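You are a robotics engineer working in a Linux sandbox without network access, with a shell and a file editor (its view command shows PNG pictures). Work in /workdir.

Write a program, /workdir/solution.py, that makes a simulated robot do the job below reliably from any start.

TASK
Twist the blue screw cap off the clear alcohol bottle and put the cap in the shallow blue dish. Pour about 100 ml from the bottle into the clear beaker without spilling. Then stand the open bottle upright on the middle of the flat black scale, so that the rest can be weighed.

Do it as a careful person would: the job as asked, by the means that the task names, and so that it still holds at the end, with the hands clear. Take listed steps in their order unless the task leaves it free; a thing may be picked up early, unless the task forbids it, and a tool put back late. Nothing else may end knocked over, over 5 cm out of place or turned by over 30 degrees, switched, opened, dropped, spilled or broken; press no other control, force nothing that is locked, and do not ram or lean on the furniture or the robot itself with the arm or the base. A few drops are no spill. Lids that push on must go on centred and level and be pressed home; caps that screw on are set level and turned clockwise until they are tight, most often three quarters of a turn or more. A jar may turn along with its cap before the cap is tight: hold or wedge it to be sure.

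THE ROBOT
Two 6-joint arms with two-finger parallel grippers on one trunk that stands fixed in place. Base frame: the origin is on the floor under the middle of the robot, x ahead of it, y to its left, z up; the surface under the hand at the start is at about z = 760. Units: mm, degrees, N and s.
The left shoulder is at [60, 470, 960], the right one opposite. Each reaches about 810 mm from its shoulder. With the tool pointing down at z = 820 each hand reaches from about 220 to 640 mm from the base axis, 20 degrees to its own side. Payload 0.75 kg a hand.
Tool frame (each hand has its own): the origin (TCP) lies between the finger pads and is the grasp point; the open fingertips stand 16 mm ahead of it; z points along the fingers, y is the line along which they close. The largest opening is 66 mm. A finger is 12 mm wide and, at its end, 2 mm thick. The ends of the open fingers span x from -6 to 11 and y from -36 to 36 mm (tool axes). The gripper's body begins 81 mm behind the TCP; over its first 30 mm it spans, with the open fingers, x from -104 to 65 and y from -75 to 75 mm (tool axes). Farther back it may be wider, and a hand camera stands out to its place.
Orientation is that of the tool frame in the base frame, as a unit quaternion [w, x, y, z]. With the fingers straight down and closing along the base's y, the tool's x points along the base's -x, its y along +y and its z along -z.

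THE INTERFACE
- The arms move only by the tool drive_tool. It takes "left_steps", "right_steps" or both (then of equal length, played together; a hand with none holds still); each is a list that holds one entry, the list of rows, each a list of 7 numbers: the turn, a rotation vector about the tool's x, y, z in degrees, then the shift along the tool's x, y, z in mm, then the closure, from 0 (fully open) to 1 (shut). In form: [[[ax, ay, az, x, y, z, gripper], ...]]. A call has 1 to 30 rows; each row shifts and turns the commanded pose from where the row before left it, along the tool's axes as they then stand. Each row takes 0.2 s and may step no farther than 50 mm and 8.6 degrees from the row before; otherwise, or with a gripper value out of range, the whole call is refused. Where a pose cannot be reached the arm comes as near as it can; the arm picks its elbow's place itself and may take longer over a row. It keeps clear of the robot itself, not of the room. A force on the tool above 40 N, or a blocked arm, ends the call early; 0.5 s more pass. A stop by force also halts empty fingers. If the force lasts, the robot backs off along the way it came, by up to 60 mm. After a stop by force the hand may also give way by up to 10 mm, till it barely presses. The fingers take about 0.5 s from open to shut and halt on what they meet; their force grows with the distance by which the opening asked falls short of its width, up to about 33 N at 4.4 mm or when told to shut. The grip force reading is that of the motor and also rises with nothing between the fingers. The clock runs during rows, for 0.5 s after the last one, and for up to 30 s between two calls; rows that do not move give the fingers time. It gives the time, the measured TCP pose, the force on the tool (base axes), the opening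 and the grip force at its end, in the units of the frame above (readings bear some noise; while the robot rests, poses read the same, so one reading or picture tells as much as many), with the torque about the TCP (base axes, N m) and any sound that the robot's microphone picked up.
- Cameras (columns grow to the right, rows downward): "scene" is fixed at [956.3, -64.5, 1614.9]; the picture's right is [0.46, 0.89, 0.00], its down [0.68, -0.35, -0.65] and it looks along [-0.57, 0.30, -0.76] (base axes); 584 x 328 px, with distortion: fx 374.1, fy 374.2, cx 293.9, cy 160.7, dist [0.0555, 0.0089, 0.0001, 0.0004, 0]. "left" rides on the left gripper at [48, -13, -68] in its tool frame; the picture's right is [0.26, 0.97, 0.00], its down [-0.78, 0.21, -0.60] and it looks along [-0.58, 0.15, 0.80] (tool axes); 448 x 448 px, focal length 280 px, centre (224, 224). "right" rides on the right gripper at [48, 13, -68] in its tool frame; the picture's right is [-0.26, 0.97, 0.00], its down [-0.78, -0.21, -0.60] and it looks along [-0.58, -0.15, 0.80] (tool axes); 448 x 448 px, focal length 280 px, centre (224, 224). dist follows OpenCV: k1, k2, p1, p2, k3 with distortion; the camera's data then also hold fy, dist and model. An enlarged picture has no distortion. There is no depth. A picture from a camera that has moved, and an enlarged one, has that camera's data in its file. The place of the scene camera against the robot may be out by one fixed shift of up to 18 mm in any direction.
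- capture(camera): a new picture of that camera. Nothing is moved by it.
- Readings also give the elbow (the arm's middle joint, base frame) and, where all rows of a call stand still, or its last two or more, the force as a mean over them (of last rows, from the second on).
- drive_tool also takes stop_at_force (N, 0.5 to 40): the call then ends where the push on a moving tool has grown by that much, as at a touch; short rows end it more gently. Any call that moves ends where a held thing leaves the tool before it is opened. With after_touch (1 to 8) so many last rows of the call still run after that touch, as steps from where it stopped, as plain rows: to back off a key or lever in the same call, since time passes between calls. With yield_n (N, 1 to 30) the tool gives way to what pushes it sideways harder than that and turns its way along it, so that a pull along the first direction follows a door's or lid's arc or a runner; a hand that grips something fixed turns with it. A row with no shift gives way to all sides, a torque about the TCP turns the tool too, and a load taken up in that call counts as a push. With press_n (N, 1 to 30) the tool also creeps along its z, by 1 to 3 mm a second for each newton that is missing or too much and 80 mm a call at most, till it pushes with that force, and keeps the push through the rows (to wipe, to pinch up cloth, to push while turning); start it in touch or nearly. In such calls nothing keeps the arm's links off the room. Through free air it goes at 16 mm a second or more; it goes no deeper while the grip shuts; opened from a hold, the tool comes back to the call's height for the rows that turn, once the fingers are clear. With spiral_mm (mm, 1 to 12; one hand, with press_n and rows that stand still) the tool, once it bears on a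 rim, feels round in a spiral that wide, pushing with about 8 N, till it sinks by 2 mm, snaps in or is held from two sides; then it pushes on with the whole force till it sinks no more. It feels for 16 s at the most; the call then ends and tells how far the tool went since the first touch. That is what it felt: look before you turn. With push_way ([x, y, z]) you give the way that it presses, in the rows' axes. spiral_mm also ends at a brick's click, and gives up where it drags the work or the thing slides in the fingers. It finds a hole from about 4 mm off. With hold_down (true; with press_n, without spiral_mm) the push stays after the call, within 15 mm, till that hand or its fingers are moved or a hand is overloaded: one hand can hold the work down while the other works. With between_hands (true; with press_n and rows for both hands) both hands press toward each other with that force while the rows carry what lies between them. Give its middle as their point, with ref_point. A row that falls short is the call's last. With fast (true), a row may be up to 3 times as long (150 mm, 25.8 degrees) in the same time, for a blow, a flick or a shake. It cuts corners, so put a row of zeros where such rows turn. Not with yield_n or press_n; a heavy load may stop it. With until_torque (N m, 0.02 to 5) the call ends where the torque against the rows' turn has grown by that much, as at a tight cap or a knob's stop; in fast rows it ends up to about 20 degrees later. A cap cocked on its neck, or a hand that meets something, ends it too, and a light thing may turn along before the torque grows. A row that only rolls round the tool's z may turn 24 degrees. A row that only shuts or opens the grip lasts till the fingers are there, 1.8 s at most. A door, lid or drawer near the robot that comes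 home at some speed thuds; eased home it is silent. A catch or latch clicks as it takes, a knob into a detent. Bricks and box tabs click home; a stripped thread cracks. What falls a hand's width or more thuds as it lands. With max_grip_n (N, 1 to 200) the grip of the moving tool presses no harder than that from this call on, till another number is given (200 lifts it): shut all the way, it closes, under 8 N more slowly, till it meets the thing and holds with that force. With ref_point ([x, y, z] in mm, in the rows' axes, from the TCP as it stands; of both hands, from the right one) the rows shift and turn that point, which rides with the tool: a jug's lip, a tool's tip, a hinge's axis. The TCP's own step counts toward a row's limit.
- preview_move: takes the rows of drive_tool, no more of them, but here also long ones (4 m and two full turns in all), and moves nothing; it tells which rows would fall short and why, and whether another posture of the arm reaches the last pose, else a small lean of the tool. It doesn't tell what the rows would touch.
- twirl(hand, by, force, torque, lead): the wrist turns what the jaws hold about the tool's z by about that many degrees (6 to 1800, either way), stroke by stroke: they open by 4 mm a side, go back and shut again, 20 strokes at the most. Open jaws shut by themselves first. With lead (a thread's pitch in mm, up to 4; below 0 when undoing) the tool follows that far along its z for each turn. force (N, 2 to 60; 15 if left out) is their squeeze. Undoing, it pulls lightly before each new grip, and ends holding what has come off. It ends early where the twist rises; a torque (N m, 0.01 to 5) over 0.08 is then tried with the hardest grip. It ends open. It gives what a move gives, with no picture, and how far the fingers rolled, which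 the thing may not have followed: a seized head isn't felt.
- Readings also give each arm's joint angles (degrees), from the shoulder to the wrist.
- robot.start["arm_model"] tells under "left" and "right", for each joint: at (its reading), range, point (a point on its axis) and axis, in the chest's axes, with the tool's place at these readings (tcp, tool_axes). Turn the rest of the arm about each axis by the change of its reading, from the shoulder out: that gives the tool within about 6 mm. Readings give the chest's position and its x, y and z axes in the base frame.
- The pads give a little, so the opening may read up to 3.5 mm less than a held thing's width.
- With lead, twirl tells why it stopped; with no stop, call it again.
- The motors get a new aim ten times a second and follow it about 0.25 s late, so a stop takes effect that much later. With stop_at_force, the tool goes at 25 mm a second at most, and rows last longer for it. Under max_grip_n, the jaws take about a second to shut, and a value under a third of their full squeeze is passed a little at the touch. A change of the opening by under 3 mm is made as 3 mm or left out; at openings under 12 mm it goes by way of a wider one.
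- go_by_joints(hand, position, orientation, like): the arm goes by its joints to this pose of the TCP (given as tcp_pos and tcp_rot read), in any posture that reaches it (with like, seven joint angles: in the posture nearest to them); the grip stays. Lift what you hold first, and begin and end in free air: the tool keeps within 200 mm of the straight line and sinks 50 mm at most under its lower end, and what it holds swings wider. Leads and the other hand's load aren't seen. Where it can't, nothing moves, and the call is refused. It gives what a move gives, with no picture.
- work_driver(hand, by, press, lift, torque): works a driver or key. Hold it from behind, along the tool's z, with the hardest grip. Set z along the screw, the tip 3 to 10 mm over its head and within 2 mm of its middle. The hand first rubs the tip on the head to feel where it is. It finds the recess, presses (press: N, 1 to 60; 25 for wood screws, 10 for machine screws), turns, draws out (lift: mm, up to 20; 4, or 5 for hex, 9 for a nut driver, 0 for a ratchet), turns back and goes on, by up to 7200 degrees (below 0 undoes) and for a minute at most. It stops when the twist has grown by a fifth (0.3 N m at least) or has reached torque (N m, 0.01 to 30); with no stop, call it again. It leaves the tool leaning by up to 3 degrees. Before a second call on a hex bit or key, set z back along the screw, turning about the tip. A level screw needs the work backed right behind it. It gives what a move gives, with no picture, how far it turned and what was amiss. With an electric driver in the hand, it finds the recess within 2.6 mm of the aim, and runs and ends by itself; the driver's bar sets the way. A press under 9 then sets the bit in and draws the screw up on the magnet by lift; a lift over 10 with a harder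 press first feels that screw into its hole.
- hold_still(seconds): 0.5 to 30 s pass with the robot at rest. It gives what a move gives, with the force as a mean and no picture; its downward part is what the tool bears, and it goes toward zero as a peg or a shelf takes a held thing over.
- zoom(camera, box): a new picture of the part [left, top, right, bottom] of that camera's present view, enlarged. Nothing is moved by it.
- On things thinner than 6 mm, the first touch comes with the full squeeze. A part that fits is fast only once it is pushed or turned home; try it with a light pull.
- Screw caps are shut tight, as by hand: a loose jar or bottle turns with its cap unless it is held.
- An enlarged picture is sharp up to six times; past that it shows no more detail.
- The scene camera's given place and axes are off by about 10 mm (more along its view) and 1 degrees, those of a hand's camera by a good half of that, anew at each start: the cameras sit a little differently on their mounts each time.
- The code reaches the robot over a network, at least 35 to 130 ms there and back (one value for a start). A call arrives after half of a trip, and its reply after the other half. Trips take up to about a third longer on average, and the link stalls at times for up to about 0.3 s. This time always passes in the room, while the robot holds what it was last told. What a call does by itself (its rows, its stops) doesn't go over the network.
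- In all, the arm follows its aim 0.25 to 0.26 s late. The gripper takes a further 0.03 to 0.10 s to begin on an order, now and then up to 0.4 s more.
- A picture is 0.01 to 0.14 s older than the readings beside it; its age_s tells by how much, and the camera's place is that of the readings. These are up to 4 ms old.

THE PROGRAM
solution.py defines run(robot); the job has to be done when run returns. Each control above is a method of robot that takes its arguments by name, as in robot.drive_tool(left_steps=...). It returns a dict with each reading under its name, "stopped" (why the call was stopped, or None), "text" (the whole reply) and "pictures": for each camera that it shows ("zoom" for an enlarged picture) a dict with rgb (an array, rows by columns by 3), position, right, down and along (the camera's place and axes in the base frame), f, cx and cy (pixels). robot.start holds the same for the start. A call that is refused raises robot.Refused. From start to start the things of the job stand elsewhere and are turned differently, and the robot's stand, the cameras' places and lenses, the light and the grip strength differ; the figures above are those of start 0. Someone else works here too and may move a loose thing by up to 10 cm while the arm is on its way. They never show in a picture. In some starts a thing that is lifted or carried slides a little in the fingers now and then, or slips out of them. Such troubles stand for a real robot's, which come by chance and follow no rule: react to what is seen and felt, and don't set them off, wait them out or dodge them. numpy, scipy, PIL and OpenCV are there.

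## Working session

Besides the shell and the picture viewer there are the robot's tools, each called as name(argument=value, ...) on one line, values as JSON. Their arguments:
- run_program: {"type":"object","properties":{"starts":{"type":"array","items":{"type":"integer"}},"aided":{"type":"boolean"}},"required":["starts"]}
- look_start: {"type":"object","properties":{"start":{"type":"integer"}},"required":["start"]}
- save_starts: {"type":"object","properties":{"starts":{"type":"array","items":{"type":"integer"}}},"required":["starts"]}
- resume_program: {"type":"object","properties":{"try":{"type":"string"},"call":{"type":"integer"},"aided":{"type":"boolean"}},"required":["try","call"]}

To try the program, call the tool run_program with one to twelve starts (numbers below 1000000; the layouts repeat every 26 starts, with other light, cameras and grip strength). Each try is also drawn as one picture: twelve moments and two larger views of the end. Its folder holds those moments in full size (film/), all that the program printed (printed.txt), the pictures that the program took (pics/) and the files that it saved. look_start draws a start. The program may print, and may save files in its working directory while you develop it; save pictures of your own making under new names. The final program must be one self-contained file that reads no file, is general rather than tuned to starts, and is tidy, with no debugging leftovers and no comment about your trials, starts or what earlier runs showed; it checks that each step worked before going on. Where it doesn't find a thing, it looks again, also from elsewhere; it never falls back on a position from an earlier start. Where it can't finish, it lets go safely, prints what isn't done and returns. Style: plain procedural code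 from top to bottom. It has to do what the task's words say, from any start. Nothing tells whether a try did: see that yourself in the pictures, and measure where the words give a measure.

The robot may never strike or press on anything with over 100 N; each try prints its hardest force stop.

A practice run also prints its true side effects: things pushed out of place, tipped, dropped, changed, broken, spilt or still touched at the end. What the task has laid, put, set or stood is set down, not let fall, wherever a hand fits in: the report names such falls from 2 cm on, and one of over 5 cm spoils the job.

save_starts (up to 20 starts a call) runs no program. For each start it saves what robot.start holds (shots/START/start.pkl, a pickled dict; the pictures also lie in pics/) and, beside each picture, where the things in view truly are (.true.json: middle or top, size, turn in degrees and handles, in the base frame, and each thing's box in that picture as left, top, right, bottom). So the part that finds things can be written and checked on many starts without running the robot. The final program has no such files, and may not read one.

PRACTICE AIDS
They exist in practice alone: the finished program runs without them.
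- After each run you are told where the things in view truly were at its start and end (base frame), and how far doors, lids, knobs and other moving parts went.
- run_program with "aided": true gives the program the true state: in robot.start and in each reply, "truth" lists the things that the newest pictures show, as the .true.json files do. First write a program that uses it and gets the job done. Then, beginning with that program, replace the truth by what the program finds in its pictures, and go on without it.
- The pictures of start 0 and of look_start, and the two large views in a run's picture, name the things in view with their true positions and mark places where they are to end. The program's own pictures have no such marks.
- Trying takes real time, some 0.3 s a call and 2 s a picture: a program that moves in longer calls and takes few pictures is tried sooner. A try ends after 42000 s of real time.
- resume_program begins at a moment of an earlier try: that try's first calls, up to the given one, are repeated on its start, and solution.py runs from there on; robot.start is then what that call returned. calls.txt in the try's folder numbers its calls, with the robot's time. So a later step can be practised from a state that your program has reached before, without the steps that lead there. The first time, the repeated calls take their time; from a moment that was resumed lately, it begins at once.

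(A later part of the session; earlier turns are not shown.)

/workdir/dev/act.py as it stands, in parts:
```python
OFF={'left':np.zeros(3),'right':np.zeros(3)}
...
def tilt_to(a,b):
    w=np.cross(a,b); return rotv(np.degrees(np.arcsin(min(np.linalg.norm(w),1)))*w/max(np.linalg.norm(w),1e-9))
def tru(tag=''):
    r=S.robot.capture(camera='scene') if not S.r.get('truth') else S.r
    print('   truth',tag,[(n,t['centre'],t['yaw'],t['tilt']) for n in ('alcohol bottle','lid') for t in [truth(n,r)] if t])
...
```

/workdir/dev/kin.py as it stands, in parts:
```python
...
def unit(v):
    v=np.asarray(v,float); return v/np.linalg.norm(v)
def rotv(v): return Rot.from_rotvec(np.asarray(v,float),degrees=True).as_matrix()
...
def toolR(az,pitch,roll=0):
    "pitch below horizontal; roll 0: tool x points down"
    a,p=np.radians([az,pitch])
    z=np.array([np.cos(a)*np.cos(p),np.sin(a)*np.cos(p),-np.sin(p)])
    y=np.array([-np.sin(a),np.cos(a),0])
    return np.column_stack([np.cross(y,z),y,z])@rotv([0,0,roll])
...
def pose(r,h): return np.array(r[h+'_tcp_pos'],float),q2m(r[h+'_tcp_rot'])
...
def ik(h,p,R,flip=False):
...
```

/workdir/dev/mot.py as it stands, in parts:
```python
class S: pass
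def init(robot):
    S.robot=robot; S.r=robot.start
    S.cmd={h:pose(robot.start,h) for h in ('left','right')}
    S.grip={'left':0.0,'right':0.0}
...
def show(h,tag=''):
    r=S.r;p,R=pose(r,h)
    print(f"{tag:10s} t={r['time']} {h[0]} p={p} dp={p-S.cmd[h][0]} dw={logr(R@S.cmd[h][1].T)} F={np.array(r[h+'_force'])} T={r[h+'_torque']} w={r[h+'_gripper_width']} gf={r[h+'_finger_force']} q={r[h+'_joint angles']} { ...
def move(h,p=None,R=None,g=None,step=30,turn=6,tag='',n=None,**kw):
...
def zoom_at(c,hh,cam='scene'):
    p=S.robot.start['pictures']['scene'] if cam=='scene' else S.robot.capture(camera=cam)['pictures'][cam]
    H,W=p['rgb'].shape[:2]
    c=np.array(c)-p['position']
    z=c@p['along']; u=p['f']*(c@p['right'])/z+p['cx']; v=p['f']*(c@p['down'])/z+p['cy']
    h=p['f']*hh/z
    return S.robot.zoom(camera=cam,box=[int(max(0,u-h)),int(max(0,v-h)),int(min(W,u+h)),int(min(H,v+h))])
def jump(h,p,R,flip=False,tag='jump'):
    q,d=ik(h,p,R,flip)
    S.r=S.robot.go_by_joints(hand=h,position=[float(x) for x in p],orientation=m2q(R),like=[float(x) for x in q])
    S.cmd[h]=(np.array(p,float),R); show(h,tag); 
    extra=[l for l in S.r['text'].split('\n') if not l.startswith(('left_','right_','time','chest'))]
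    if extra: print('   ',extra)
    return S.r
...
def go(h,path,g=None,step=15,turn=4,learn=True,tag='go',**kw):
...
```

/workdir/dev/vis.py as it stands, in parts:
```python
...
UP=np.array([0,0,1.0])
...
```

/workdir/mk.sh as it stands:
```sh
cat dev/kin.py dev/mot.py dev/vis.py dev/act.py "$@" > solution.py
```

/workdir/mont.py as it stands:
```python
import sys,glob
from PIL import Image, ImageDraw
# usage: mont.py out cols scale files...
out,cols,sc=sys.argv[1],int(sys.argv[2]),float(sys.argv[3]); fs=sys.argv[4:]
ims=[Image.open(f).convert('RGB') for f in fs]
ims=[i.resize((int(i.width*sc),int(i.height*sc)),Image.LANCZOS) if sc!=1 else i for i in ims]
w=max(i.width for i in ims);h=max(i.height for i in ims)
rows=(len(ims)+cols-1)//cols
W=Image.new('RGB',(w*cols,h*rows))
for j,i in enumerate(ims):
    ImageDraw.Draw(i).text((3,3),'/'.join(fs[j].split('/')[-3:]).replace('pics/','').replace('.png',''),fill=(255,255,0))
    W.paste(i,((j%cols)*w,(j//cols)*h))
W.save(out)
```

resume_program(try="013_start10", call=31, aided=true)

```text
start 10: the program ran to its end; ended at 58 s after 19 calls; force stops 0; side effects: bottle is still touched; bottle/cap is still touched; picture: runs/015_start10/film.png
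truly, at the start (base frame, mm): alcohol bottle middle [348.0, 111.0, 854.0], turned -62.0 degrees; spare dish top [553.0, 20.0, 764.0], turned -90.0 degrees; lab beaker middle [531.0, -111.0, 807.0], turned 8.0 degrees; bench scale pan top [376.0, -70.0, 778.0], turned -90.0 degrees; lid middle [348.0, 111.0, 943.0], turned -62.0 degrees; count button middle [253.0, 148.0, 810.0], slid to -0.0 (shut 0.0, open 6.0); zero button middle [253.0, 108.0, 808.0], slid to -0.0 (shut 0.0, open 4.0); bench scale tare button middle [272.0, -125.0, 779.0], slid to -0.0 (shut 0.0, open 2.0); test button middle [430.0, 285.0, 828.0], slid to -0.0 (shut 0.0, open 4.0); bench scale middle [358.0, -70.0, 769.0], turned -90.0 degrees; tester hood middle [536.0, 340.0, 862.0], turned to -0.0 degrees (shut 0.0, open 100.0); tester power switch middle [430.0, 400.0, 825.0], turned to 0.0 degrees (shut 0.0, open 24.0); lens cleaning brush middle [500.0, -225.0, 776.0], turned 2.0 degrees; greased lens barrel middle [442.0, -420.0, 872.0], turned -136.0 degrees; spare blue dish middle [553.0, 20.0, 772.0], turned -90.0 degrees; greased lens barrel middle [487.0, -410.0, 872.0], turned 155.0 degrees
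truly, at the end (base frame, mm): alcohol bottle middle [348.0, 111.0, 854.0], turned -61.0 degrees; spare dish top [553.0, 20.0, 764.0], turned -90.0 degrees; lab beaker middle [531.0, -111.0, 807.0], turned 8.0 degrees; bench scale pan top [376.0, -70.0, 778.0], turned -90.0 degrees; lid middle [348.0, 111.0, 947.0], turned 111.0 degrees; count button middle [253.0, 148.0, 810.0], slid to -0.0 (shut 0.0, open 6.0); test button middle [430.0, 285.0, 828.0], slid to -0.0 (shut 0.0, open 4.0); bench scale middle [358.0, -70.0, 769.0], turned -90.0 degrees; spare blue dish middle [553.0, 20.0, 772.0], turned -90.0 degrees; bench scale tare button middle [272.0, -125.0, 779.0], slid to -0.0 (shut 0.0, open 2.0); tester hood middle [536.0, 340.0, 862.0], turned to -0.0 degrees (shut 0.0, open 100.0); tester power switch middle [430.0, 400.0, 825.0], turned to 0.0 degrees (shut 0.0, open 24.0); alcohol pump middle [704.0, 80.0, 918.0], slid to -0.0 (shut 0.0, open 13.0); alcohol dispenser middle [730.0, 80.0, 823.0], turned -90.0 degrees; lens cleaning brush middle [500.0, -225.0, 776.0], turned 2.0 degrees; grease pump middle [701.0, -80.0, 938.0], slid to -0.0 (shut 0.0, open 13.0)
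truly, parts that move: count button slides from 0 (shut) to 6 (open) mm: -0 at the start, -0 to -0 on the way, -0 at the end; zero button slides from 0 (shut) to 4 (open) mm: -0 at the start, -0 to -0 on the way, -0 at the end; bench scale tare button slides from 0 (shut) to 2 (open) mm: -0 at the start, -0 to -0 on the way, -0 at the end; test button slides from 0 (shut) to 4 (open) mm: -0 at the start, -0 to -0 on the way, -0 at the end; tester hood turns from 0 (shut) to 100 (open) degrees: -0 at the start, -0 to -0 on the way, -0 at the end; tester power switch turns from 0 (shut) to 24 (open) degrees: 0 at the start, 0 to 0 on the way, 0 at the end; alcohol pump slides from 0 (shut) to 13 (open) mm: -0 at the start, -0 to -0 on the way, -0 at the end; grease pump slides from 0 (shut) to 13 (open) mm: -0 at the start, -0 to -0 on the way, -0 at the end
 -0.3] F=[ 2.9 -4.8  4.9] T=[0.24, 0.32, 0.0] w=49.9 gf=0.0 q=[53.6, 22.8, 0.0, 79.6, -4.5, 76.9, 153.0] 
   truth  [('alcohol bottle', [348.0, 112.0, 854.0], -61.0, 0), ('lid', [348.0, 112.0, 947.0], -128.0, 0)]
roll 300 t=41.4 p=[350.9, 105.0, 949.9] q6=-146.2 w=49.9 F=[-7.3, 10.5, -1.4] T=0.03 rT=0.07 None
shut       t=42.3 l p=[351.  104.9 949.9] dp=[ 2.8 -1.3  2. ] dw=[-0.2 -0.1 -0. ] F=[-4.4  6.2  0. ] T=[-0.04, -0.05, 0.01] w=31.9 gf=33.4 q=[53.4, 22.8, 0.0, 79.6, -4.7, 76.9, -146.8] 
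   truth  [('alcohol bottle', [348.0, 112.0, 854.0], -61.0, 0), ('lid', [348.0, 112.0, 947.0], -128.0, 0)]
roll -100 t=43.9 p=[351.8, 107.1, 950.6] q6=-47.6 w=31.9 F=[-1.7, 3.0, 6.4] T=-0.05 rT=0.04 None
   truth  [('alcohol bottle', [349.0, 111.0, 854.0], -61.0, 1), ('lid', [351.0, 109.0, 947.0], -29.0, 3)]
roll -100 t=45.5 p=[348.4, 103.9, 950.8] q6=52.6 w=31.9 F=[-1.5, -0.6, 6.0] T=0.04 rT=-0.08 None
   truth  [('alcohol bottle', [350.0, 111.0, 854.0], -61.0, 1), ('lid', [352.0, 109.0, 948.0], 71.0, 3)]
roll -100 t=47.0 p=[348.6, 102.9, 950.2] q6=152.6 w=31.9 F=[-0.9, -2.4, 4.3] T=0.02 rT=0.02 None
   truth  [('alcohol bottle', [348.0, 111.0, 854.0], -61.0, 0), ('lid', [348.0, 112.0, 947.0], 171.0, 2)]
open       t=48.0 l p=[349.1 103.7 949.1] dp=[ 0.9 -2.5  1.2] dw=[-0.1  0.  -0.2] F=[-8.8 11.4 -2.2] T=[-0.34, -0.11, -0.02] w=49.0 gf=0.0 q=[53.6, 22.9, 0.0, 79.7, -4.6, 76.9, 153.1] 
   truth  [('alcohol bottle', [348.0, 111.0, 854.0], -61.0, 0), ('lid', [348.0, 111.0, 947.0], 171.0, 0)]
roll 300 t=51.6 p=[350.2, 104.5, 948.9] q6=-146.4 w=49.0 F=[-5.2, 6.7, -1.0] T=0.03 rT=0.07 None
shut       t=53.1 l p=[350.3 104.5 948.9] dp=[ 2.1 -1.7  1. ] dw=[-0.  -0.1  0. ] F=[-3.9  5.3 -0.2] T=[-0.21, -0.23, -0.02] w=32.2 gf=33.0 q=[53.4, 22.9, 0.0, 79.6, -4.7, 77.0, -146.7] 
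   truth  [('alcohol bottle', [348.0, 111.0, 854.0], -61.0, 0), ('lid', [348.0, 111.0, 947.0], 171.0, 0)]
roll -100 t=54.7 p=[350.9, 106.5, 949.7] q6=-47.4 w=32.2 F=[-5.2, 7.8, 3.3] T=-0.08 rT=0.1 None
   truth  [('alcohol bottle', [349.0, 111.0, 854.0], -61.0, 1), ('lid', [350.0, 110.0, 948.0], -90.0, 3)]
roll -100 t=56.4 p=[348.6, 104.1, 950.1] q6=52.6 w=32.2 F=[-0.7, 0.7, 3.9] T=-0.02 rT=-0.07 None
   truth  [('alcohol bottle', [350.0, 111.0, 854.0], -61.0, 1), ('lid', [351.0, 109.0, 948.0], 10.0, 4)]
roll -100 t=57.9 p=[349.0, 103.5, 949.5] q6=152.3 w=32.2 F=[-1.7, -2.1, 4.5] T=0.02 rT=0.08 None
   truth  [('alcohol bottle', [348.0, 111.0, 854.0], -61.0, 0), ('lid', [348.0, 111.0, 947.0], 110.0, 2)]
```

```bash
cd /workdir; cat runs/015_start10/printed.txt | cut -c1-200 | head -24
```

```text
roll 150 t=31.1 p=[349.3, 105.0, 948.4] q6=-146.2 w=49.9 F=[-4.3, 5.7, 1.0] T=0.07 rT=-0.03 None
shut       t=32.0 l p=[349.7 105.3 948.5] dp=[ 1.5 -0.9  0.6] dw=[ 0.1 -0.   0. ] F=[-9.9 13.1 -0.1] T=[-0.33, -0.31, -0.05] w=32.2 gf=32.8 q=[53.5, 22.9, 0.0, 79.8, -4.7, 76.9, -146.8] 
   truth  [('alcohol bottle', [348.0, 112.0, 854.0], -61.0, 0), ('lid', [348.0, 112.0, 944.0], -61.0, 0)]
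roll -100 t=33.7 p=[350.1, 107.8, 949.0] q6=-47.5 w=31.7 F=[1.2, -0.1, 9.9] T=-0.06 rT=0.01 None
   truth  [('alcohol bottle', [349.0, 111.0, 854.0], -61.0, 1), ('lid', [349.0, 110.0, 945.0], 33.0, 0)]
roll -100 t=35.2 p=[347.0, 104.4, 949.9] q6=52.1 w=31.7 F=[-11.7, 13.2, -0.6] T=-0.07 rT=-0.05 None
   truth  [('alcohol bottle', [349.0, 111.0, 854.0], -61.0, 1), ('lid', [350.0, 110.0, 946.0], 132.0, 1)]
roll -100 t=36.9 p=[347.9, 103.4, 950.5] q6=152.7 w=31.7 F=[-3.9, 2.0, 2.3] T=-0.01 rT=0.06 None
   truth  [('alcohol bottle', [348.0, 112.0, 854.0], -61.0, 0), ('lid', [347.0, 112.0, 947.0], -128.0, 1)]
open       t=37.8 l p=[349.8 103.5 950.3] dp=[ 1.6 -2.7  2.4] dw=[-0.3 -0.1 -0.3] F=[ 2.9 -4.8  4.9] T=[0.24, 0.32, 0.0] w=49.9 gf=0.0 q=[53.6, 22.8, 0.0, 79.6, -4.5, 76.9, 153.0] 
   truth  [('alcohol bottle', [348.0, 112.0, 854.0], -61.0, 0), ('lid', [348.0, 112.0, 947.0], -128.0, 0)]
roll 300 t=41.4 p=[350.9, 105.0, 949.9] q6=-146.2 w=49.9 F=[-7.3, 10.5, -1.4] T=0.03 rT=0.07 None
shut       t=42.3 l p=[351.  104.9 949.9] dp=[ 2.8 -1.3  2. ] dw=[-0.2 -0.1 -0. ] F=[-4.4  6.2  0. ] T=[-0.04, -0.05, 0.01] w=31.9 gf=33.4 q=[53.4, 22.8, 0.0, 79.6, -4.7, 76.9, -146.8] 
   truth  [('alcohol bottle', [348.0, 112.0, 854.0], -61.0, 0), ('lid', [348.0, 112.0, 947.0], -128.0, 0)]
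roll -100 t=43.9 p=[351.8, 107.1, 950.6] q6=-47.6 w=31.9 F=[-1.7, 3.0, 6.4] T=-0.05 rT=0.04 None
   truth  [('alcohol bottle', [349.0, 111.0, 854.0], -61.0, 1), ('lid', [351.0, 109.0, 947.0], -29.0, 3)]
roll -100 t=45.5 p=[348.4, 103.9, 950.8] q6=52.6 w=31.9 F=[-1.5, -0.6, 6.0] T=0.04 rT=-0.08 None
   truth  [('alcohol bottle', [350.0, 111.0, 854.0], -61.0, 1), ('lid', [352.0, 109.0, 948.0], 71.0, 3)]
roll -100 t=47.0 p=[348.6, 102.9, 950.2] q6=152.6 w=31.9 F=[-0.9, -2.4, 4.3] T=0.02 rT=0.02 None
   truth  [('alcohol bottle', [348.0, 111.0, 854.0], -61.0, 0), ('lid', [348.0, 112.0, 947.0], 171.0, 2)]
open       t=48.0 l p=[349.1 103.7 949.1] dp=[ 0.9 -2.5  1.2] dw=[-0.1  0.  -0.2] F=[-8.8 11.4 -2.2] T=[-0.34, -0.11, -0.02] w=49.0 gf=0.0 q=[53.6, 22.9, 0.0, 79.7, -4.6, 76.9, 153.1] 
   truth  [('alcohol bottle', [348.0, 111.0, 854.0], -61.0, 0), ('lid', [348.0, 111.0, 947.0], 171.0, 0)]
roll 300 t=51.6 p=[350.2, 104.5, 948.9] q6=-146.4 w=49.0 F=[-5.2, 6.7, -1.0] T=0.03 rT=0.07 None
shut       t=53.1 l p=[350.3 104.5 948.9] dp=[ 2.1 -1.7  1. ] dw=[-0.  -0.1  0. ] F=[-3.9  5.3 -0.2] T=[-0.21, -0.23, -0.02] w=32.2 gf=33.0 q=[53.4, 22.9, 0.0, 79.6, -4.7, 77.0, -146.7] 
```

```bash
cd /workdir; cat lay.py; python3 lay.py | head -28
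```

```text
import json,pickle,numpy as np,sys
for i in range(40):
    th={}
    for c in ['scene','right','left']:
        for t in json.load(open(f'shots/{i}/pics/000_{c}.true.json'))['things']:
            th.setdefault(t['name'],t)
    s=pickle.load(open(f'shots/{i}/start.pkl','rb'))
    def f(n,k='centre'):
        t=th.get(n)
        return None if t is None else ([int(x) for x in t.get(k,t.get('top'))],[int(x) for x in t.get('size',[])],int(t.get('yaw',0)))
    print(i,'bot',f('alcohol bottle'),'lid',f('lid')[0:2] if f('lid') else None,'beak',f('lab beaker'),'dish',f('spare blue dish'),'pan',f('bench scale pan'))
    print('    L',s['left_tcp_pos'],'R',s['right_tcp_pos'],'chest',s['chest position'],'cam',s['pictures']['scene']['position'],s['pictures']['scene']['f'],s['pictures']['scene']['rgb'].shape, 'pump',f('grease pump')[0] if f('grease pump') else None)
0 bot ([525, 174, 854], [68, 68, 188], -119) lid ([525, 174, 943], [34, 34, 16]) beak ([549, -118, 807], [75, 71, 95], -90) dish ([569, 20, 772], [123, 120, 25], -90) pan ([392, -70, 778], [146, 140], -90)
    L [297.2, 746.2, 1049.7] R [281.9, -66.7, 1060.0] chest [0.0, -0.1, 960.1] cam [ 956.3  -64.5 1614.9] 374.1 (328, 584, 3) pump [701, -80, 938]
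1 bot ([362, 189, 854], [68, 68, 188], -80) lid ([362, 189, 943], [34, 34, 16]) beak ([533, -118, 807], [75, 71, 95], -90) dish ([553, 20, 772], [123, 120, 25], -90) pan ([376, -70, 778], [146, 140], -90)
    L [285.2, 210.6, 1126.9] R [281.0, -71.4, 1060.3] chest [-0.1, 0.0, 960.0] cam [ -39.   400.3 1500.7] 441.7 (328, 584, 3) pump [701, -80, 938]
2 bot ([530, 127, 854], [68, 68, 188], 66) lid ([530, 127, 943], [34, 34, 16]) beak ([551, -168, 807], [75, 71, 95], -90) dish ([571, -30, 772], [123, 120, 25], -90) pan ([394, -120, 778], [146, 140], -90)
    L [313.0, 166.1, 1061.2] R [324.1, -143.5, 1060.5] chest [0.0, -0.0, 960.1] cam [ 695.2 -574.  1350.3] 365.5 (328, 584, 3) pump [701, -130, 938]
3 bot ([476, 35, 854], [68, 68, 188], -155) lid ([476, 35, 943], [34, 34, 16]) beak ([586, -167, 807], [75, 71, 95], -163) dish ([611, -30, 772], [123, 120, 25], -90) pan ([434, -120, 778], [146, 140], -90)
    L [343.7, 698.5, 1049.9] R [316.3, -160.1, 1061.3] chest [-0.0, 0.0, 960.0] cam [ 752.7  957.6 1992.4] 441.7 (328, 584, 3) pump None
4 bot ([392, 100, 854], [68, 68, 188], 83) lid ([392, 100, 943], [34, 34, 16]) beak ([574, -58, 807], [75, 71, 95], -31) dish ([583, 93, 772], [123, 120, 25], 176) pan ([370, -70, 778], [146, 140], -90)
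    L [301.3, 187.8, 1131.8] R [282.2, -65.9, 1060.2] chest [0.1, 0.0, 960.1] cam [ 491.7  565.3 1484.4] 441.7 (328, 584, 3) pump None
5 bot ([475, 120, 854], [68, 68, 188], -106) lid ([475, 120, 943], [34, 34, 16]) beak ([584, -68, 807], [75, 71, 95], -90) dish None pan ([427, -20, 778], [146, 140], -90)
    L [294.3, 197.5, 1126.7] R [270.2, -104.9, 1112.0] chest [0.2, 0.1, 960.1] cam [1039.8   83.  1360.8] 351.0 (328, 584, 3) pump None
6 bot ([474, 195, 854], [68, 68, 188], -67) lid ([474, 195, 943], [34, 34, 16]) beak ([555, -84, 807], [75, 71, 95], 168) dish ([561, 55, 772], [123, 120, 25], 30) pan ([360, -20, 778], [146, 140], -90)
    L [354.5, 222.6, 1061.4] R [277.5, -84.1, 1061.0] chest [-0.1, -0.1, 960.1] cam [ 638.1 -385.  1527.4] 346.8 (328, 584, 3) pump None
7 bot ([409, 237, 854], [68, 68, 188], -69) lid ([409, 237, 943], [34, 34, 16]) beak ([585, -68, 807], [75, 71, 95], -90) dish ([605, 70, 772], [123, 120, 25], -90) pan ([428, -20, 778], [146, 140], -90)
    L [309.1, 282.5, 1126.4] R [286.8, -44.9, 1059.5] chest [0.0, 0.0, 960.1] cam [ 950.4   96.4 1489.7] 332.2 (328, 584, 3) pump None
8 bot ([509, 212, 854], [68, 68, 188], 179) lid ([509, 212, 943], [34, 34, 16]) beak ([599, -18, 807], [75, 71, 95], -90) dish None pan ([442, 30, 778], [146, 140], -90)
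    L [269.8, 230.1, 1153.4] R [286.8, -44.6, 1060.2] chest [-0.1, 0.1, 960.0] cam [ 976.5  -40.2 1450. ] 343.5 (328, 584, 3) pump None
9 bot ([535, 191, 854], [68, 68, 188], -16) lid ([535, 190, 944], [34, 34, 16]) beak ([584, -118, 807], [75, 71, 95], -90) dish ([604, 20, 772], [123, 120, 25], -90) pan ([427, -70, 778], [146, 140], -90)
    L [319.3, 153.9, 1061.0] R [275.8, -90.2, 1060.8] chest [-0.1, 0.1, 959.9] cam [ 630.6  655.4 1328.6] 441.7 (328, 584, 3) pump None
10 bot ([348, 111, 854], [68, 68, 188], -62) lid ([348, 111, 943], [34, 34, 16]) beak ([531, -111, 807], [75, 71, 95], 8) dish ([553, 20, 772], [123, 120, 25], -90) pan ([376, -70, 778], [146, 140], -90)
    L [310.5, 170.4, 1061.4] R [274.2, -94.3, 1061.3] chest [0.2, -0.0, 960.0] cam [ 801.8  -92.9 1563.9] 321.2 (328, 584, 3) pump None
11 bot ([355, 129, 854], [68, 68, 188], -15) lid ([355, 129, 943], [34, 34, 16]) beak ([571, -118, 807], [75, 71, 95], -90) dish None pan ([414, -70, 778], [146, 140], -90)
    L [263.3, 122.9, 1083.3] R [273.6, -97.9, 1061.0] chest [-0.0, 0.1, 960.1] cam [ 914.6  266.7 1439.2] 368.3 (328, 584, 3) pump [701, -80, 938]
12 bot ([405, 62, 854], [68, 68, 188], 135) lid ([405, 62, 943], [34, 34, 16]) beak ([576, -218, 807], [75, 71, 95], -90) dish None pan ([419, -170, 778], [146, 140], -90)
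    L [267.9, 111.7, 1117.3] R [263.9, -120.7, 1095.0] chest [-0.1, -0.1, 959.9] cam [ 635.5  467.2 1451.7] 441.7 (328, 584, 3) pump None
13 bot ([493, 85, 854], [68, 68, 188], -166) lid ([493, 85, 943], [34, 34, 16]) beak ([581, -183, 807], [75, 71, 95], -159) dish ([561, -49, 772], [123, 120, 25], -90) pan ([353, -120, 778], [146, 140], -90)
    L [322.1, 147.6, 1061.2] R [311.7, -168.4, 1106.3] chest [-0.1, 0.2, 960.1] cam [ 766.6 -357.7 1549.8] 322.1 (328, 584, 3) pump None
```

```bash
cd /workdir; cat > lay2.py <<'E'
import json,numpy as np
L={}
for i in range(40):
    for c in ['scene','right','left']:
        for t in json.load(open(f'shots/{i}/pics/000_{c}.true.json'))['things']:
            L.setdefault(i%26,{}).setdefault(t['name'],t)
if __name__=='__main__':
  for i in range(26):
    th=L[i]
    def f(*ns):
        for n in ns:
            t=th.get(n)
            if t: return np.array(t.get('centre',t.get('top'))[:2]).astype(int)
        return np.array([0,0])
    b,k,d,p=f('alcohol bottle','lid'),f('lab beaker'),f('spare blue dish','spare dish'),f('bench scale pan')
    D=lambda a,s:int(np.hypot(a[0]-60,a[1]-s))
    print(i,'bot',b,'L',D(b,470),'R',D(b,-470),'beak',k,'R',D(k,-470),'dish',d,'L',D(d,470),'R',D(d,-470),'pan',p,'R',D(p,-470),'L',D(p,470),'tester',f('tester hood'),'cnt',f('count button'))
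E
python3 lay2.py
```

```text
0 bot [525 174] L 551 R 794 beak [ 549 -118] R 602 dish [569  20] L 679 R 706 pan [392 -70] R 519 L 633 tester [536 340] cnt [253 148]
1 bot [362 189] L 412 R 724 beak [ 533 -118] R 589 dish [553  20] L 667 R 695 pan [376 -70] R 509 L 625 tester [536 340] cnt [253 148]
2 bot [530 127] L 581 R 759 beak [ 551 -168] R 576 dish [571 -30] L 714 R 674 pan [ 394 -120] R 483 L 677 tester [536 290] cnt [253  98]
3 bot [476  35] L 601 R 654 beak [ 586 -167] R 607 dish [611 -30] L 744 R 705 pan [ 434 -120] R 512 L 698 tester [586 290] cnt [303  98]
4 bot [392 100] L 497 R 659 beak [574 -58] R 658 dish [583  93] L 644 R 768 pan [370 -70] R 506 L 622 tester [586 340] cnt [303 148]
5 bot [475 120] L 542 R 721 beak [584 -68] R 660 dish [604  70] L 675 R 766 pan [427 -20] R 580 L 612 tester [586 390] cnt [303 198]
6 bot [474 195] L 497 R 783 beak [555 -84] R 627 dish [561  55] L 650 R 725 pan [360 -20] R 540 L 574 tester [586 390] cnt [303 198]
7 bot [409 237] L 419 R 788 beak [585 -68] R 661 dish [605  70] L 676 R 767 pan [428 -20] R 581 L 612 tester [586 390] cnt [303 198]
8 bot [509 212] L 517 R 816 beak [599 -18] R 703 dish [619 120] L 659 R 812 pan [442  30] R 629 L 582 tester [536 440] cnt [253 248]
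9 bot [535 191] L 550 R 813 beak [ 584 -118] R 631 dish [604  20] L 706 R 732 pan [427 -70] R 542 L 652 tester [536 340] cnt [253 148]
10 bot [348 111] L 460 R 648 beak [ 531 -111] R 592 dish [553  20] L 667 R 695 pan [376 -70] R 509 L 625 tester [536 340] cnt [253 148]
11 bot [355 129] L 450 R 667 beak [ 571 -118] R 620 dish [591  20] L 696 R 722 pan [414 -70] R 534 L 645 tester [536 340] cnt [253 148]
12 bot [405  62] L 534 R 634 beak [ 576 -218] R 574 dish [596 -80] L 767 R 662 pan [ 419 -170] R 467 L 733 tester [536 240] cnt [253  48]
13 bot [493  85] L 579 R 703 beak [ 581 -183] R 594 dish [561 -49] L 721 R 654 pan [ 353 -120] R 456 L 658 tester [586 290] cnt [303  98]
14 bot [322 240] L 348 R 756 beak [527 -71] R 614 dish [520 103] L 588 R 734 pan [343  13] R 559 L 537 tester [536 390] cnt [253 198]
15 bot [318 120] L 434 R 643 beak [ 532 -132] R 580 dish [543  20] L 660 R 688 pan [366 -70] R 503 L 620 tester [536 340] cnt [253 148]
16 bot [352 199] L 398 R 729 beak [ 552 -118] R 604 dish [572  20] L 681 R 708 pan [395 -70] R 521 L 635 tester [536 340] cnt [253 148]
17 bot [335 106] L 456 R 638 beak [ 529 -118] R 586 dish [514 113] L 577 R 738 pan [372 -70] R 507 L 623 tester [536 340] cnt [253 148]
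18 bot [366 131] L 456 R 674 beak [568 -54] R 656 dish [575  88] L 641 R 759 pan [363 -20] R 542 L 576 tester [586 390] cnt [303 198]
19 bot [402  31] L 556 R 606 beak [ 596 -218] R 592 dish [616 -80] L 782 R 679 pan [ 439 -170] R 483 L 743 tester [536 240] cnt [253  48]
20 bot [332  96] L 462 R 627 beak [512 -98] R 585 dish [522  48] L 625 R 694 pan [310 -70] R 471 L 595 tester [0 0] cnt [253 148]
21 bot [387 130] L 471 R 683 beak [538 -68] R 624 dish [558  70] L 638 R 734 pan [381 -20] R 552 L 585 tester [536 390] cnt [253 198]
22 bot [386 121] L 477 R 674 beak [ 548 -118] R 601 dish [568  20] L 678 R 705 pan [391 -70] R 519 L 633 tester [536 340] cnt [253 148]
23 bot [403 154] L 466 R 712 beak [ 504 -140] R 553 dish [535  70] L 620 R 719 pan [319 -70] R 476 L 598 tester [536 340] cnt [253 148]
24 bot [379 171] L 437 R 715 beak [ 548 -128] R 595 dish [564  49] L 656 R 723 pan [362 -70] R 501 L 618 tester [586 340] cnt [303 148]
25 bot [371 143] L 451 R 687 beak [581 -68] R 658 dish [601  70] L 672 R 764 pan [424 -20] R 578 L 610 tester [536 390] cnt [253 198]
```

```bash
cd /workdir; cat >> dev/act.py <<'E'
def roll(h,deg,g,lead=0,**kw):
    n=int(np.ceil(abs(deg)/(20 if lead==0 else 8)))
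    S.r=S.robot.drive_tool(**{h+'_steps':[[[0,0,deg/n,0,0,lead*deg/n/360,g]]*n]},**kw)
    p,R=S.cmd[h]; S.cmd[h]=(p+R[:,2]*lead*deg/360,R@rotv([0,0,deg])); S.grip[h]=g
def aim_R(h,cam,target):
    "tool pose whose camera is at cam and looks at target, upright picture"
    s=1 if h=='right' else -1
    al=unit([-0.5769,-s*0.1531,0.8024]); ri=unit([-s*0.256,0.9667,0]); ri=unit(ri-al*(ri@al))
    a=unit(np.array(target,float)-cam); r=unit(np.cross(a,UP))
    R=np.column_stack([r,np.cross(a,r),a])@np.array([ri,np.cross(al,ri),al])
    return np.array(cam,float)-R@[47.5,s*12.6,-68.1],R
E
cat > dev/e7.py <<'E'
def run(robot):
    init(robot); S.grip['right']=1.0; h='left'
    OFF['left']=np.array([-2.8,-1,2.5]); OFF['right']=np.array([-9,4.8,-1.5])
    roll(h,160,0.25); move(h,g=1,n=1,tag='shut'); roll(h,-320,1); move(h,g=0.25,n=1,tag='open')
    roll(h,320,0.25); move(h,g=1,n=1,tag='shut'); roll(h,-160,1)
    p,R=pose(S.r,h)
    go(h,[(p-R[:,2]*50,R)],step=8); show('right'); tru()
    robot.capture(camera='left'); robot.capture(camera='right')
    d=np.array([553,20,764.]); az=np.degrees(np.arctan2(d[1]-470,d[0]-60)); R=toolR(az,55)
    go(h,[(p+UP*90,pose(S.r,h)[1]),(d+UP*250,R),(d+UP*100,R)],step=30); robot.capture(camera='left')
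    for z in (45,35,25,15):
        go(h,[(d+UP*z,R)],step=8); tru()
    robot.capture(camera='left')
    move(h,g=0.3,n=1,tag='open'); tru()
    go(h,[(d+UP*100,R),(d+UP*250+[-60,100,0],R)]); tru()
    robot.capture(camera='left')
    print([t for t in robot.capture(camera='scene')['truth'] if t['name'] in('lab beaker','alcohol bottle')])
E
sh mk.sh dev/e7.py
```

```text
(no output)
```

resume_program(try="013_start10", call=31, aided=true)

```text
start 10: the program ran to its end; ended at 61 s after 21 calls; force stops 0; side effects: bottle is still touched; picture: runs/016_start10/film.png
truly, at the start (base frame, mm): alcohol bottle middle [348.0, 111.0, 854.0], turned -62.0 degrees; spare dish top [553.0, 20.0, 764.0], turned -90.0 degrees; lab beaker middle [531.0, -111.0, 807.0], turned 8.0 degrees; bench scale pan top [376.0, -70.0, 778.0], turned -90.0 degrees; lid middle [348.0, 111.0, 943.0], turned -62.0 degrees; count button middle [253.0, 148.0, 810.0], slid to -0.0 (shut 0.0, open 6.0); zero button middle [253.0, 108.0, 808.0], slid to -0.0 (shut 0.0, open 4.0); bench scale tare button middle [272.0, -125.0, 779.0], slid to -0.0 (shut 0.0, open 2.0); test button middle [430.0, 285.0, 828.0], slid to -0.0 (shut 0.0, open 4.0); bench scale middle [358.0, -70.0, 769.0], turned -90.0 degrees; tester hood middle [536.0, 340.0, 862.0], turned to -0.0 degrees (shut 0.0, open 100.0); tester power switch middle [430.0, 400.0, 825.0], turned to 0.0 degrees (shut 0.0, open 24.0); lens cleaning brush middle [500.0, -225.0, 776.0], turned 2.0 degrees; greased lens barrel middle [442.0, -420.0, 872.0], turned -136.0 degrees; spare blue dish middle [553.0, 20.0, 772.0], turned -90.0 degrees; greased lens barrel middle [487.0, -410.0, 872.0], turned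 155.0 degrees
truly, at the end (base frame, mm): alcohol bottle middle [348.0, 111.0, 854.0], turned -61.0 degrees; spare dish top [553.0, 20.0, 764.0], turned -90.0 degrees; lab beaker middle [531.0, -111.0, 807.0], turned 8.0 degrees; bench scale pan top [376.0, -70.0, 778.0], turned -90.0 degrees; test button middle [430.0, 285.0, 828.0], slid to -0.0 (shut 0.0, open 4.0); bench scale middle [358.0, -70.0, 769.0], turned -90.0 degrees; alcohol pump middle [704.0, 80.0, 918.0], slid to -0.0 (shut 0.0, open 13.0); spare blue dish middle [553.0, 20.0, 772.0], turned -90.0 degrees; lid middle [567.0, 20.0, 772.0], turned 65.0 degrees; tester hood middle [536.0, 340.0, 862.0], turned to -0.0 degrees (shut 0.0, open 100.0); bench scale tare button middle [272.0, -125.0, 779.0], slid to -0.0 (shut 0.0, open 2.0); tester power switch middle [430.0, 400.0, 825.0], turned to 0.0 degrees (shut 0.0, open 24.0); grease pump middle [701.0, -80.0, 938.0], slid to -0.0 (shut 0.0, open 13.0); alcohol dispenser middle [730.0, 80.0, 823.0], turned -90.0 degrees; grease dispenser middle [730.0, -80.0, 833.0], turned -90.0 degrees; lens cleaning brush middle [500.0, -225.0, 776.0], turned 2.0 degrees
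truly, parts that move: count button slides from 0 (shut) to 6 (open) mm: -0 at the start, -0 to -0 on the way, -0 at the end; zero button slides from 0 (shut) to 4 (open) mm: -0 at the start, -0 to -0 on the way, -0 at the end; bench scale tare button slides from 0 (shut) to 2 (open) mm: -0 at the start, -0 to -0 on the way, -0 at the end; test button slides from 0 (shut) to 4 (open) mm: -0 at the start, -0 to -0 on the way, -0 at the end; tester hood turns from 0 (shut) to 100 (open) degrees: -0 at the start, -0 to -0 on the way, -0 at the end; tester power switch turns from 0 (shut) to 24 (open) degrees: 0 at the start, 0 to 0 on the way, 0 at the end; alcohol pump slides from 0 (shut) to 13 (open) mm: -0 at the start, -0 to -0 on the way, -0 at the end; grease pump slides from 0 (shut) to 13 (open) mm: -0 at the start, -0 to -0 on the way, -0 at the end
4.6, 76.9, 163.2] 
shut       t=42.0 l p=[350.1 105.  950.2] dp=[ 1.9 -1.2  2.3] dw=[-0.2 -0.  -0. ] F=[-6.7  8.3 -0.5] T=[-0.16, -0.12, -0.01] w=31.9 gf=32.7 q=[53.5, 22.7, 0.0, 79.7, -4.7, 77.0, -156.8] 
go       t=46.2 l p=[ 348.5  101.4 1004.4] miss=[ 2.1 -2.   3.6] [-0.7 -0.2 -0.2] F=[-0.1  0.8 -8.3] w=31.9 q=[54 21 71 -4 86  2] 
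           t=46.2 r p=[359.6 111.8 874.3] dp=[ 0.4  0.  -0.1] dw=[-0.2 -0.5 -0.1] F=[ 1.5 -1.   4. ] T=[-0.32, 0.05, 0.02] w=60.2 gf=31.4 q=[62.5, 48.8, 0.0, 91.9, -1.3, -49.1, 3.7] 
   truth  [('alcohol bottle', [348.0, 111.0, 854.0], -61.0, 0), ('lid', [350.0, 105.0, 1001.0], 58.0, 2)]
go       t=50.4 l p=[558.1  19.3 870.4] miss=[ 5.1 -0.7  6.4] [-0.6 -0.5  0.3] F=[ 3.2 -2.8  5.1] w=31.9 q=[42 49 56  0 39  0] 
go       t=52.8 l p=[551.4  19.8 802.4] miss=[-1.6 -0.2 -6.6] [ 0.3  0.4 -0.2] F=[-8.8  7.6  4.4] w=31.9 q=[42 54 59  0 32  0] 
   truth  [('alcohol bottle', [348.0, 111.0, 854.0], -61.0, 0), ('lid', [560.0, 26.0, 799.0], 66.0, 34)]
go       t=53.5 l p=[552.3  20.  799.5] miss=[-0.7  0.   0.5] [ 0.4 -0.  -0.2] F=[-14.6  14.4   4.7] w=31.9 q=[42 55 59  0 32  0] 
   truth  [('alcohol bottle', [348.0, 111.0, 854.0], -61.0, 0), ('lid', [561.0, 27.0, 796.0], 66.0, 34)]
go       t=54.5 l p=[553.8  17.  794.7] miss=[ 0.8 -3.   5.7] [-0.8 -0.7 -0.1] F=[ 4.6 -4.   5.5] w=31.9 q=[42 55 60  0 29  0] 
   truth  [('alcohol bottle', [348.0, 111.0, 854.0], -61.0, 0), ('lid', [563.0, 24.0, 791.0], 66.0, 35)]
go       t=55.6 l p=[555.2  15.9 784.9] miss=[ 2.2 -4.1  5.9] [-0.5 -0.7 -0.2] F=[-18.2  15.1   7.2] w=31.9 q=[42 57 58  0 29  0] 
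   truth  [('alcohol bottle', [348.0, 111.0, 854.0], -61.0, 0), ('lid', [565.0, 23.0, 782.0], 66.0, 35)]
open       t=56.6 l p=[556.2  15.1 785.6] dp=[ 0.7 -3.6  1.7] dw=[ 0.1  0.1 -0. ] F=[-19.6  18.    5.8] T=[-0.23, -0.2, 0.01] w=45.8 gf=0.0 q=[42.5, 57.0, 0.0, 57.9, -0.3, 29.2, 0.4] 
   truth  [('alcohol bottle', [348.0, 111.0, 854.0], -61.0, 0), ('lid', [567.0, 19.0, 772.0], 65.0, 0)]
go       t=61.0 l p=[ 493.7  122.4 1011. ] miss=[ 0.7  2.4 -3. ] [0.3 0.5 0.3] F=[ 14.8 -13.1   1.1] w=45.8 q=[38 18 82  3 46 -6] 
   truth  [('alcohol bottle', [348.0, 111.0, 854.0], -61.0, 0), ('lid', [567.0, 20.0, 772.0], 65.0, 0)]
[{'name': 'alcohol bottle', 'centre': [348.0, 111.0, 854.0], 'size': [68.0, 68.0, 188.0], 'yaw': -61.0, 'tilt': 0, 'foot_top_z': [760.0, 948.0]}, {'name': 'lab beaker', 'centre': [531.0, -111.0, 807.0], 'size': [75.0, 71.0, 95.0], 'yaw': 8.0, 'tilt': 0, 'foot_top_z': [760.0, 855.0]}]
```

```bash
cd /workdir; cat runs/016_start10/printed.txt | cut -c1-200 | head -12; tail -3 runs/016_start10/calls.txt;  python3 mont.py /tmp/m.png 3 0.9 $(ls runs/016_start10/pics/*_left.png runs/016_start10/pics/*_right.png)
```

```text
shut       t=32.5 l p=[350.1 104.5 948.9] dp=[ 1.9 -1.7  1. ] dw=[ 0.  -0.1 -0. ] F=[-7.8 10.  -0.1] T=[-0.31, -0.3, -0.03] w=32.2 gf=32.8 q=[53.5, 22.9, 0.0, 79.6, -4.7, 76.9, -156.7] 
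open       t=37.3 l p=[350.  103.3 951.4] dp=[ 1.8 -2.9  3.5] dw=[-0.4 -0.1 -0. ] F=[ 1.7 -3.6  5.4] T=[0.35, 0.22, -0.03] w=49.9 gf=0.0 q=[53.5, 22.6, 0.0, 79.6, -4.6, 76.9, 163.2] 
shut       t=42.0 l p=[350.1 105.  950.2] dp=[ 1.9 -1.2  2.3] dw=[-0.2 -0.  -0. ] F=[-6.7  8.3 -0.5] T=[-0.16, -0.12, -0.01] w=31.9 gf=32.7 q=[53.5, 22.7, 0.0, 79.7, -4.7, 77.0, -156.8] 
go       t=46.2 l p=[ 348.5  101.4 1004.4] miss=[ 2.1 -2.   3.6] [-0.7 -0.2 -0.2] F=[-0.1  0.8 -8.3] w=31.9 q=[54 21 71 -4 86  2] 
           t=46.2 r p=[359.6 111.8 874.3] dp=[ 0.4  0.  -0.1] dw=[-0.2 -0.5 -0.1] F=[ 1.5 -1.   4. ] T=[-0.32, 0.05, 0.02] w=60.2 gf=31.4 q=[62.5, 48.8, 0.0, 91.9, -1.3, -49.1, 3.7] 
   truth  [('alcohol bottle', [348.0, 111.0, 854.0], -61.0, 0), ('lid', [350.0, 105.0, 1001.0], 58.0, 2)]
go       t=50.4 l p=[558.1  19.3 870.4] miss=[ 5.1 -0.7  6.4] [-0.6 -0.5  0.3] F=[ 3.2 -2.8  5.1] w=31.9 q=[42 49 56  0 39  0] 
go       t=52.8 l p=[551.4  19.8 802.4] miss=[-1.6 -0.2 -6.6] [ 0.3  0.4 -0.2] F=[-8.8  7.6  4.4] w=31.9 q=[42 54 59  0 32  0] 
   truth  [('alcohol bottle', [348.0, 111.0, 854.0], -61.0, 0), ('lid', [560.0, 26.0, 799.0], 66.0, 34)]
go       t=53.5 l p=[552.3  20.  799.5] miss=[-0.7  0.   0.5] [ 0.4 -0.  -0.2] F=[-14.6  14.4   4.7] w=31.9 q=[42 55 59  0 32  0] 
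   truth  [('alcohol bottle', [348.0, 111.0, 854.0], -61.0, 0), ('lid', [561.0, 27.0, 796.0], 66.0, 34)]
go       t=54.5 l p=[553.8  17.  794.7] miss=[ 0.8 -3.   5.7] [-0.8 -0.7 -0.1] F=[ 4.6 -4.   5.5] w=31.9 q=[42 55 60  0 29  0] 
50 61.0 s drive_tool
51 61.0 s capture
52 61.1 s capture
```

View /tmp/m.png

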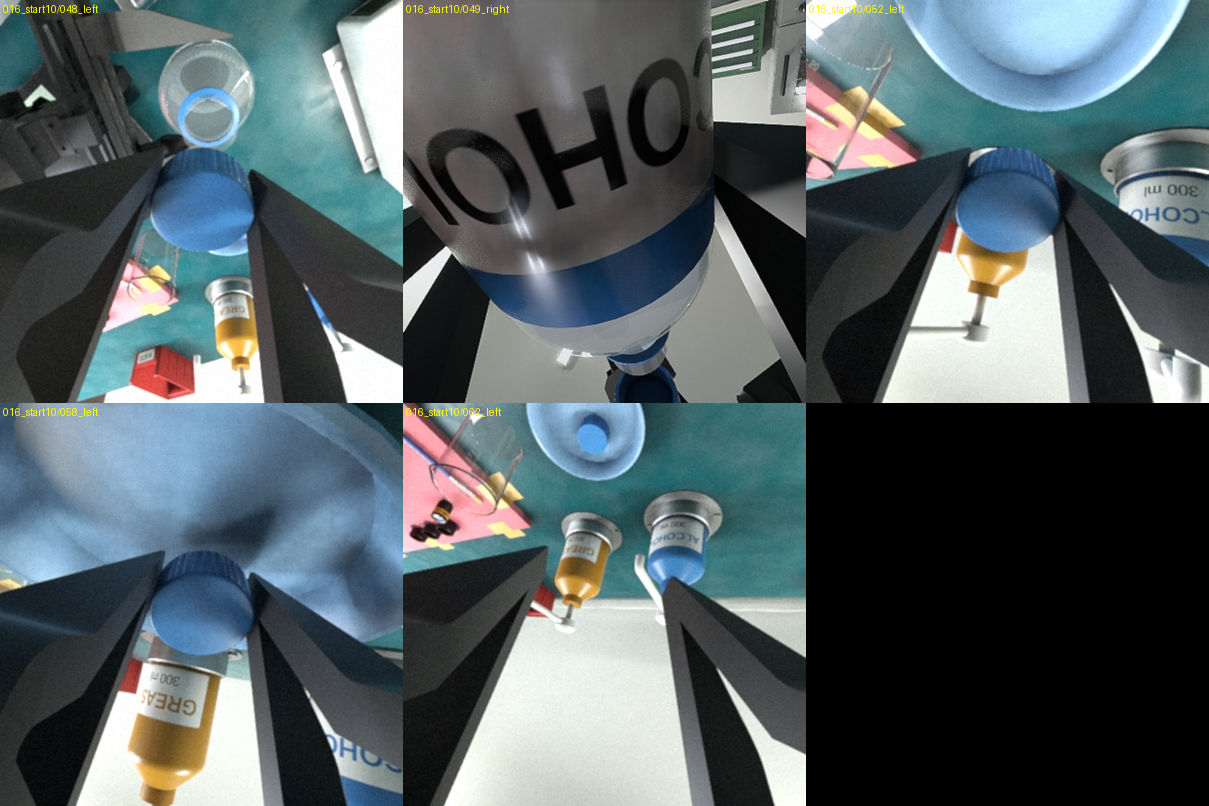

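```bash
cd /workdir; cat > dev/e8.py <<'E'
def zoomto(cam,c,hh):
    return zoom_at(c,hh,cam)
def run(robot):
    init(robot); S.grip['right']=1.0; S.grip['left']=0.0
    OFF['left']=np.array([-2.8,-1,2.5]); OFF['right']=np.array([-9,4.8,-1.5])
    k=np.array([531,-111,760.]); h='right'
    p,R=pose(S.r,h); up=unit([2/57.3,-3/57.3,1]); B=tilt_to(UP,up)
    lipT=np.array([-77.,0,-14]); RB=R.T@B   # bottle frame in tool
    go(h,[(p+UP*60,R)],step=10); tru()
    psi=-10; d=rotv([0,0,psi])@[1,0,0]; ax=np.cross(UP,d)
    R0=B@toolR(45,4)
    def posefor(th,lip):
        R=rotv(ax*th)@R0; axis=R@RB[:,2]; low=unit(d-axis*(d@axis))
        return lip-14*low-R@lipT,R
    lip=k+UP*(95+55)-d*12
    go(h,[posefor(0,lip-d*70+UP*75),posefor(25,lip-d*35+UP*45),posefor(45,lip+UP*15)],step=15); tru()
    p,R=aim_R('left',k+[-70,215,170],k+UP*60); print(ik('left',p,R),ik('left',p,R,True))
    jump('left',p,R,True)
    robot.capture(camera='left'); robot.capture(camera='right'); zoom_at(k+UP*100,150)
    print(S.r['text'][-300:])
E
sh mk.sh dev/e8.py; cat dev/kin.py dev/mot.py dev/vis.py dev/act.py > dev/all.py; cd dev; python3 -c "
from all import *
k=np.array([531,-111,760.])
for c in ([-70,215,170],[-70,215,220],[-100,250,200],[0,230,200]):
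  for t in (60,20):
    p,R=aim_R('left',k+c,k+UP*t); print(c,p,R[:,2]*57,ik('left',p,R),ik('left',p,R,True)[0])
"
```

```text
[-70, 215, 170] [484.5  31.7 894.4] [ 17.4 -53.3  10.6] (array([ 34.7,  50.9,   0. ,  94.1, 141.5,  72.8,   6.5]), np.float64(454.1315947610456)) [  34.7   50.9    0.    94.1  -38.5  -72.8 -173.5]
[-70, 215, 170] [482.9  36.8 884.6] [ 17.6 -54.1   3.1] (array([ 34. ,  47.6,   0. ,  97. , 137.6,  65.6,   8.2]), np.float64(444.0032247109195)) [  34.    47.6    0.    97.   -42.4  -65.6 -171.8]
[-70, 215, 220] [482.4  38.2 932.5] [ 17.7 -54.2   1.4] (array([ 33.9,  39.5,   0. ,  99.3, 134.6,  60. ,  13.1]), np.float64(435.4762712428658)) [  33.9   39.5    0.    99.3  -45.4  -60.  -166.9]
[-70, 215, 220] [480.7  43.4 925.3] [ 17.6 -54.   -4.8] (array([ 33.5,  37. ,   0. , 100.6, 129.9,  54. ,  16.4]), np.float64(430.8146991528807)) [  33.5   37.     0.   100.6  -50.1  -54.  -163.6]
[-100, 250, 200] [458.9  69.3 922.3] [ 20.9 -52.2   9.1] (array([ 33.8,  40.5,   0. , 109.1, 144.5,  74.1,   2.4]), np.float64(397.78587174982806)) [  33.8   40.5    0.   109.1  -35.5  -74.1 -177.6]
[-100, 250, 200] [457.2  73.6 914.3] [ 21.2 -52.9   2.9] (array([ 33.2,  37.7,   0. , 111.1, 141.7,  67.6,   3.9]), np.float64(390.01210176161663)) [  33.2   37.7    0.   111.1  -38.3  -67.6 -176.1]
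[0, 230, 200] [531.   46.6 917.4] [  0.  -56.8   5.3] (array([ 25.5,  55.9,   0. ,  71. , 110.2,  73.3,  34.1]), np.float64(525.3032115823646)) [  25.5   55.9    0.    71.   -69.8  -73.3 -145.9]
[0, 230, 200] [531.   52.1 909.2] [  0.  -57.   -1.4] (array([ 24.9,  53.5,   0. ,  72.6, 104.1,  69.2,  36.8]), np.float64(521.0887011267303)) [  24.9   53.5    0.    72.6  -75.9  -69.2 -143.2]
```

```bash
cd /workdir; sed -i 's/r=unit(np.cross(a,UP))/r=-unit(np.cross(a,UP))/' dev/act.py; sed -i "s/jump('left',p,R,True)/jump('left',p,R)/; s/k+UP\*60); print(ik.*/k+UP*110)/; s/k+\[-70,215,170\]/k+[-70,215,180]/" dev/e8.py; sh mk.sh dev/e8.py; tail -5 dev/e8.py
```

```text
    go(h,[posefor(0,lip-d*70+UP*75),posefor(25,lip-d*35+UP*45),posefor(45,lip+UP*15)],step=15); tru()
    p,R=aim_R('left',k+[-70,215,180],k+UP*110)
    jump('left',p,R)
    robot.capture(camera='left'); robot.capture(camera='right'); zoom_at(k+UP*100,150)
    print(S.r['text'][-300:])
```

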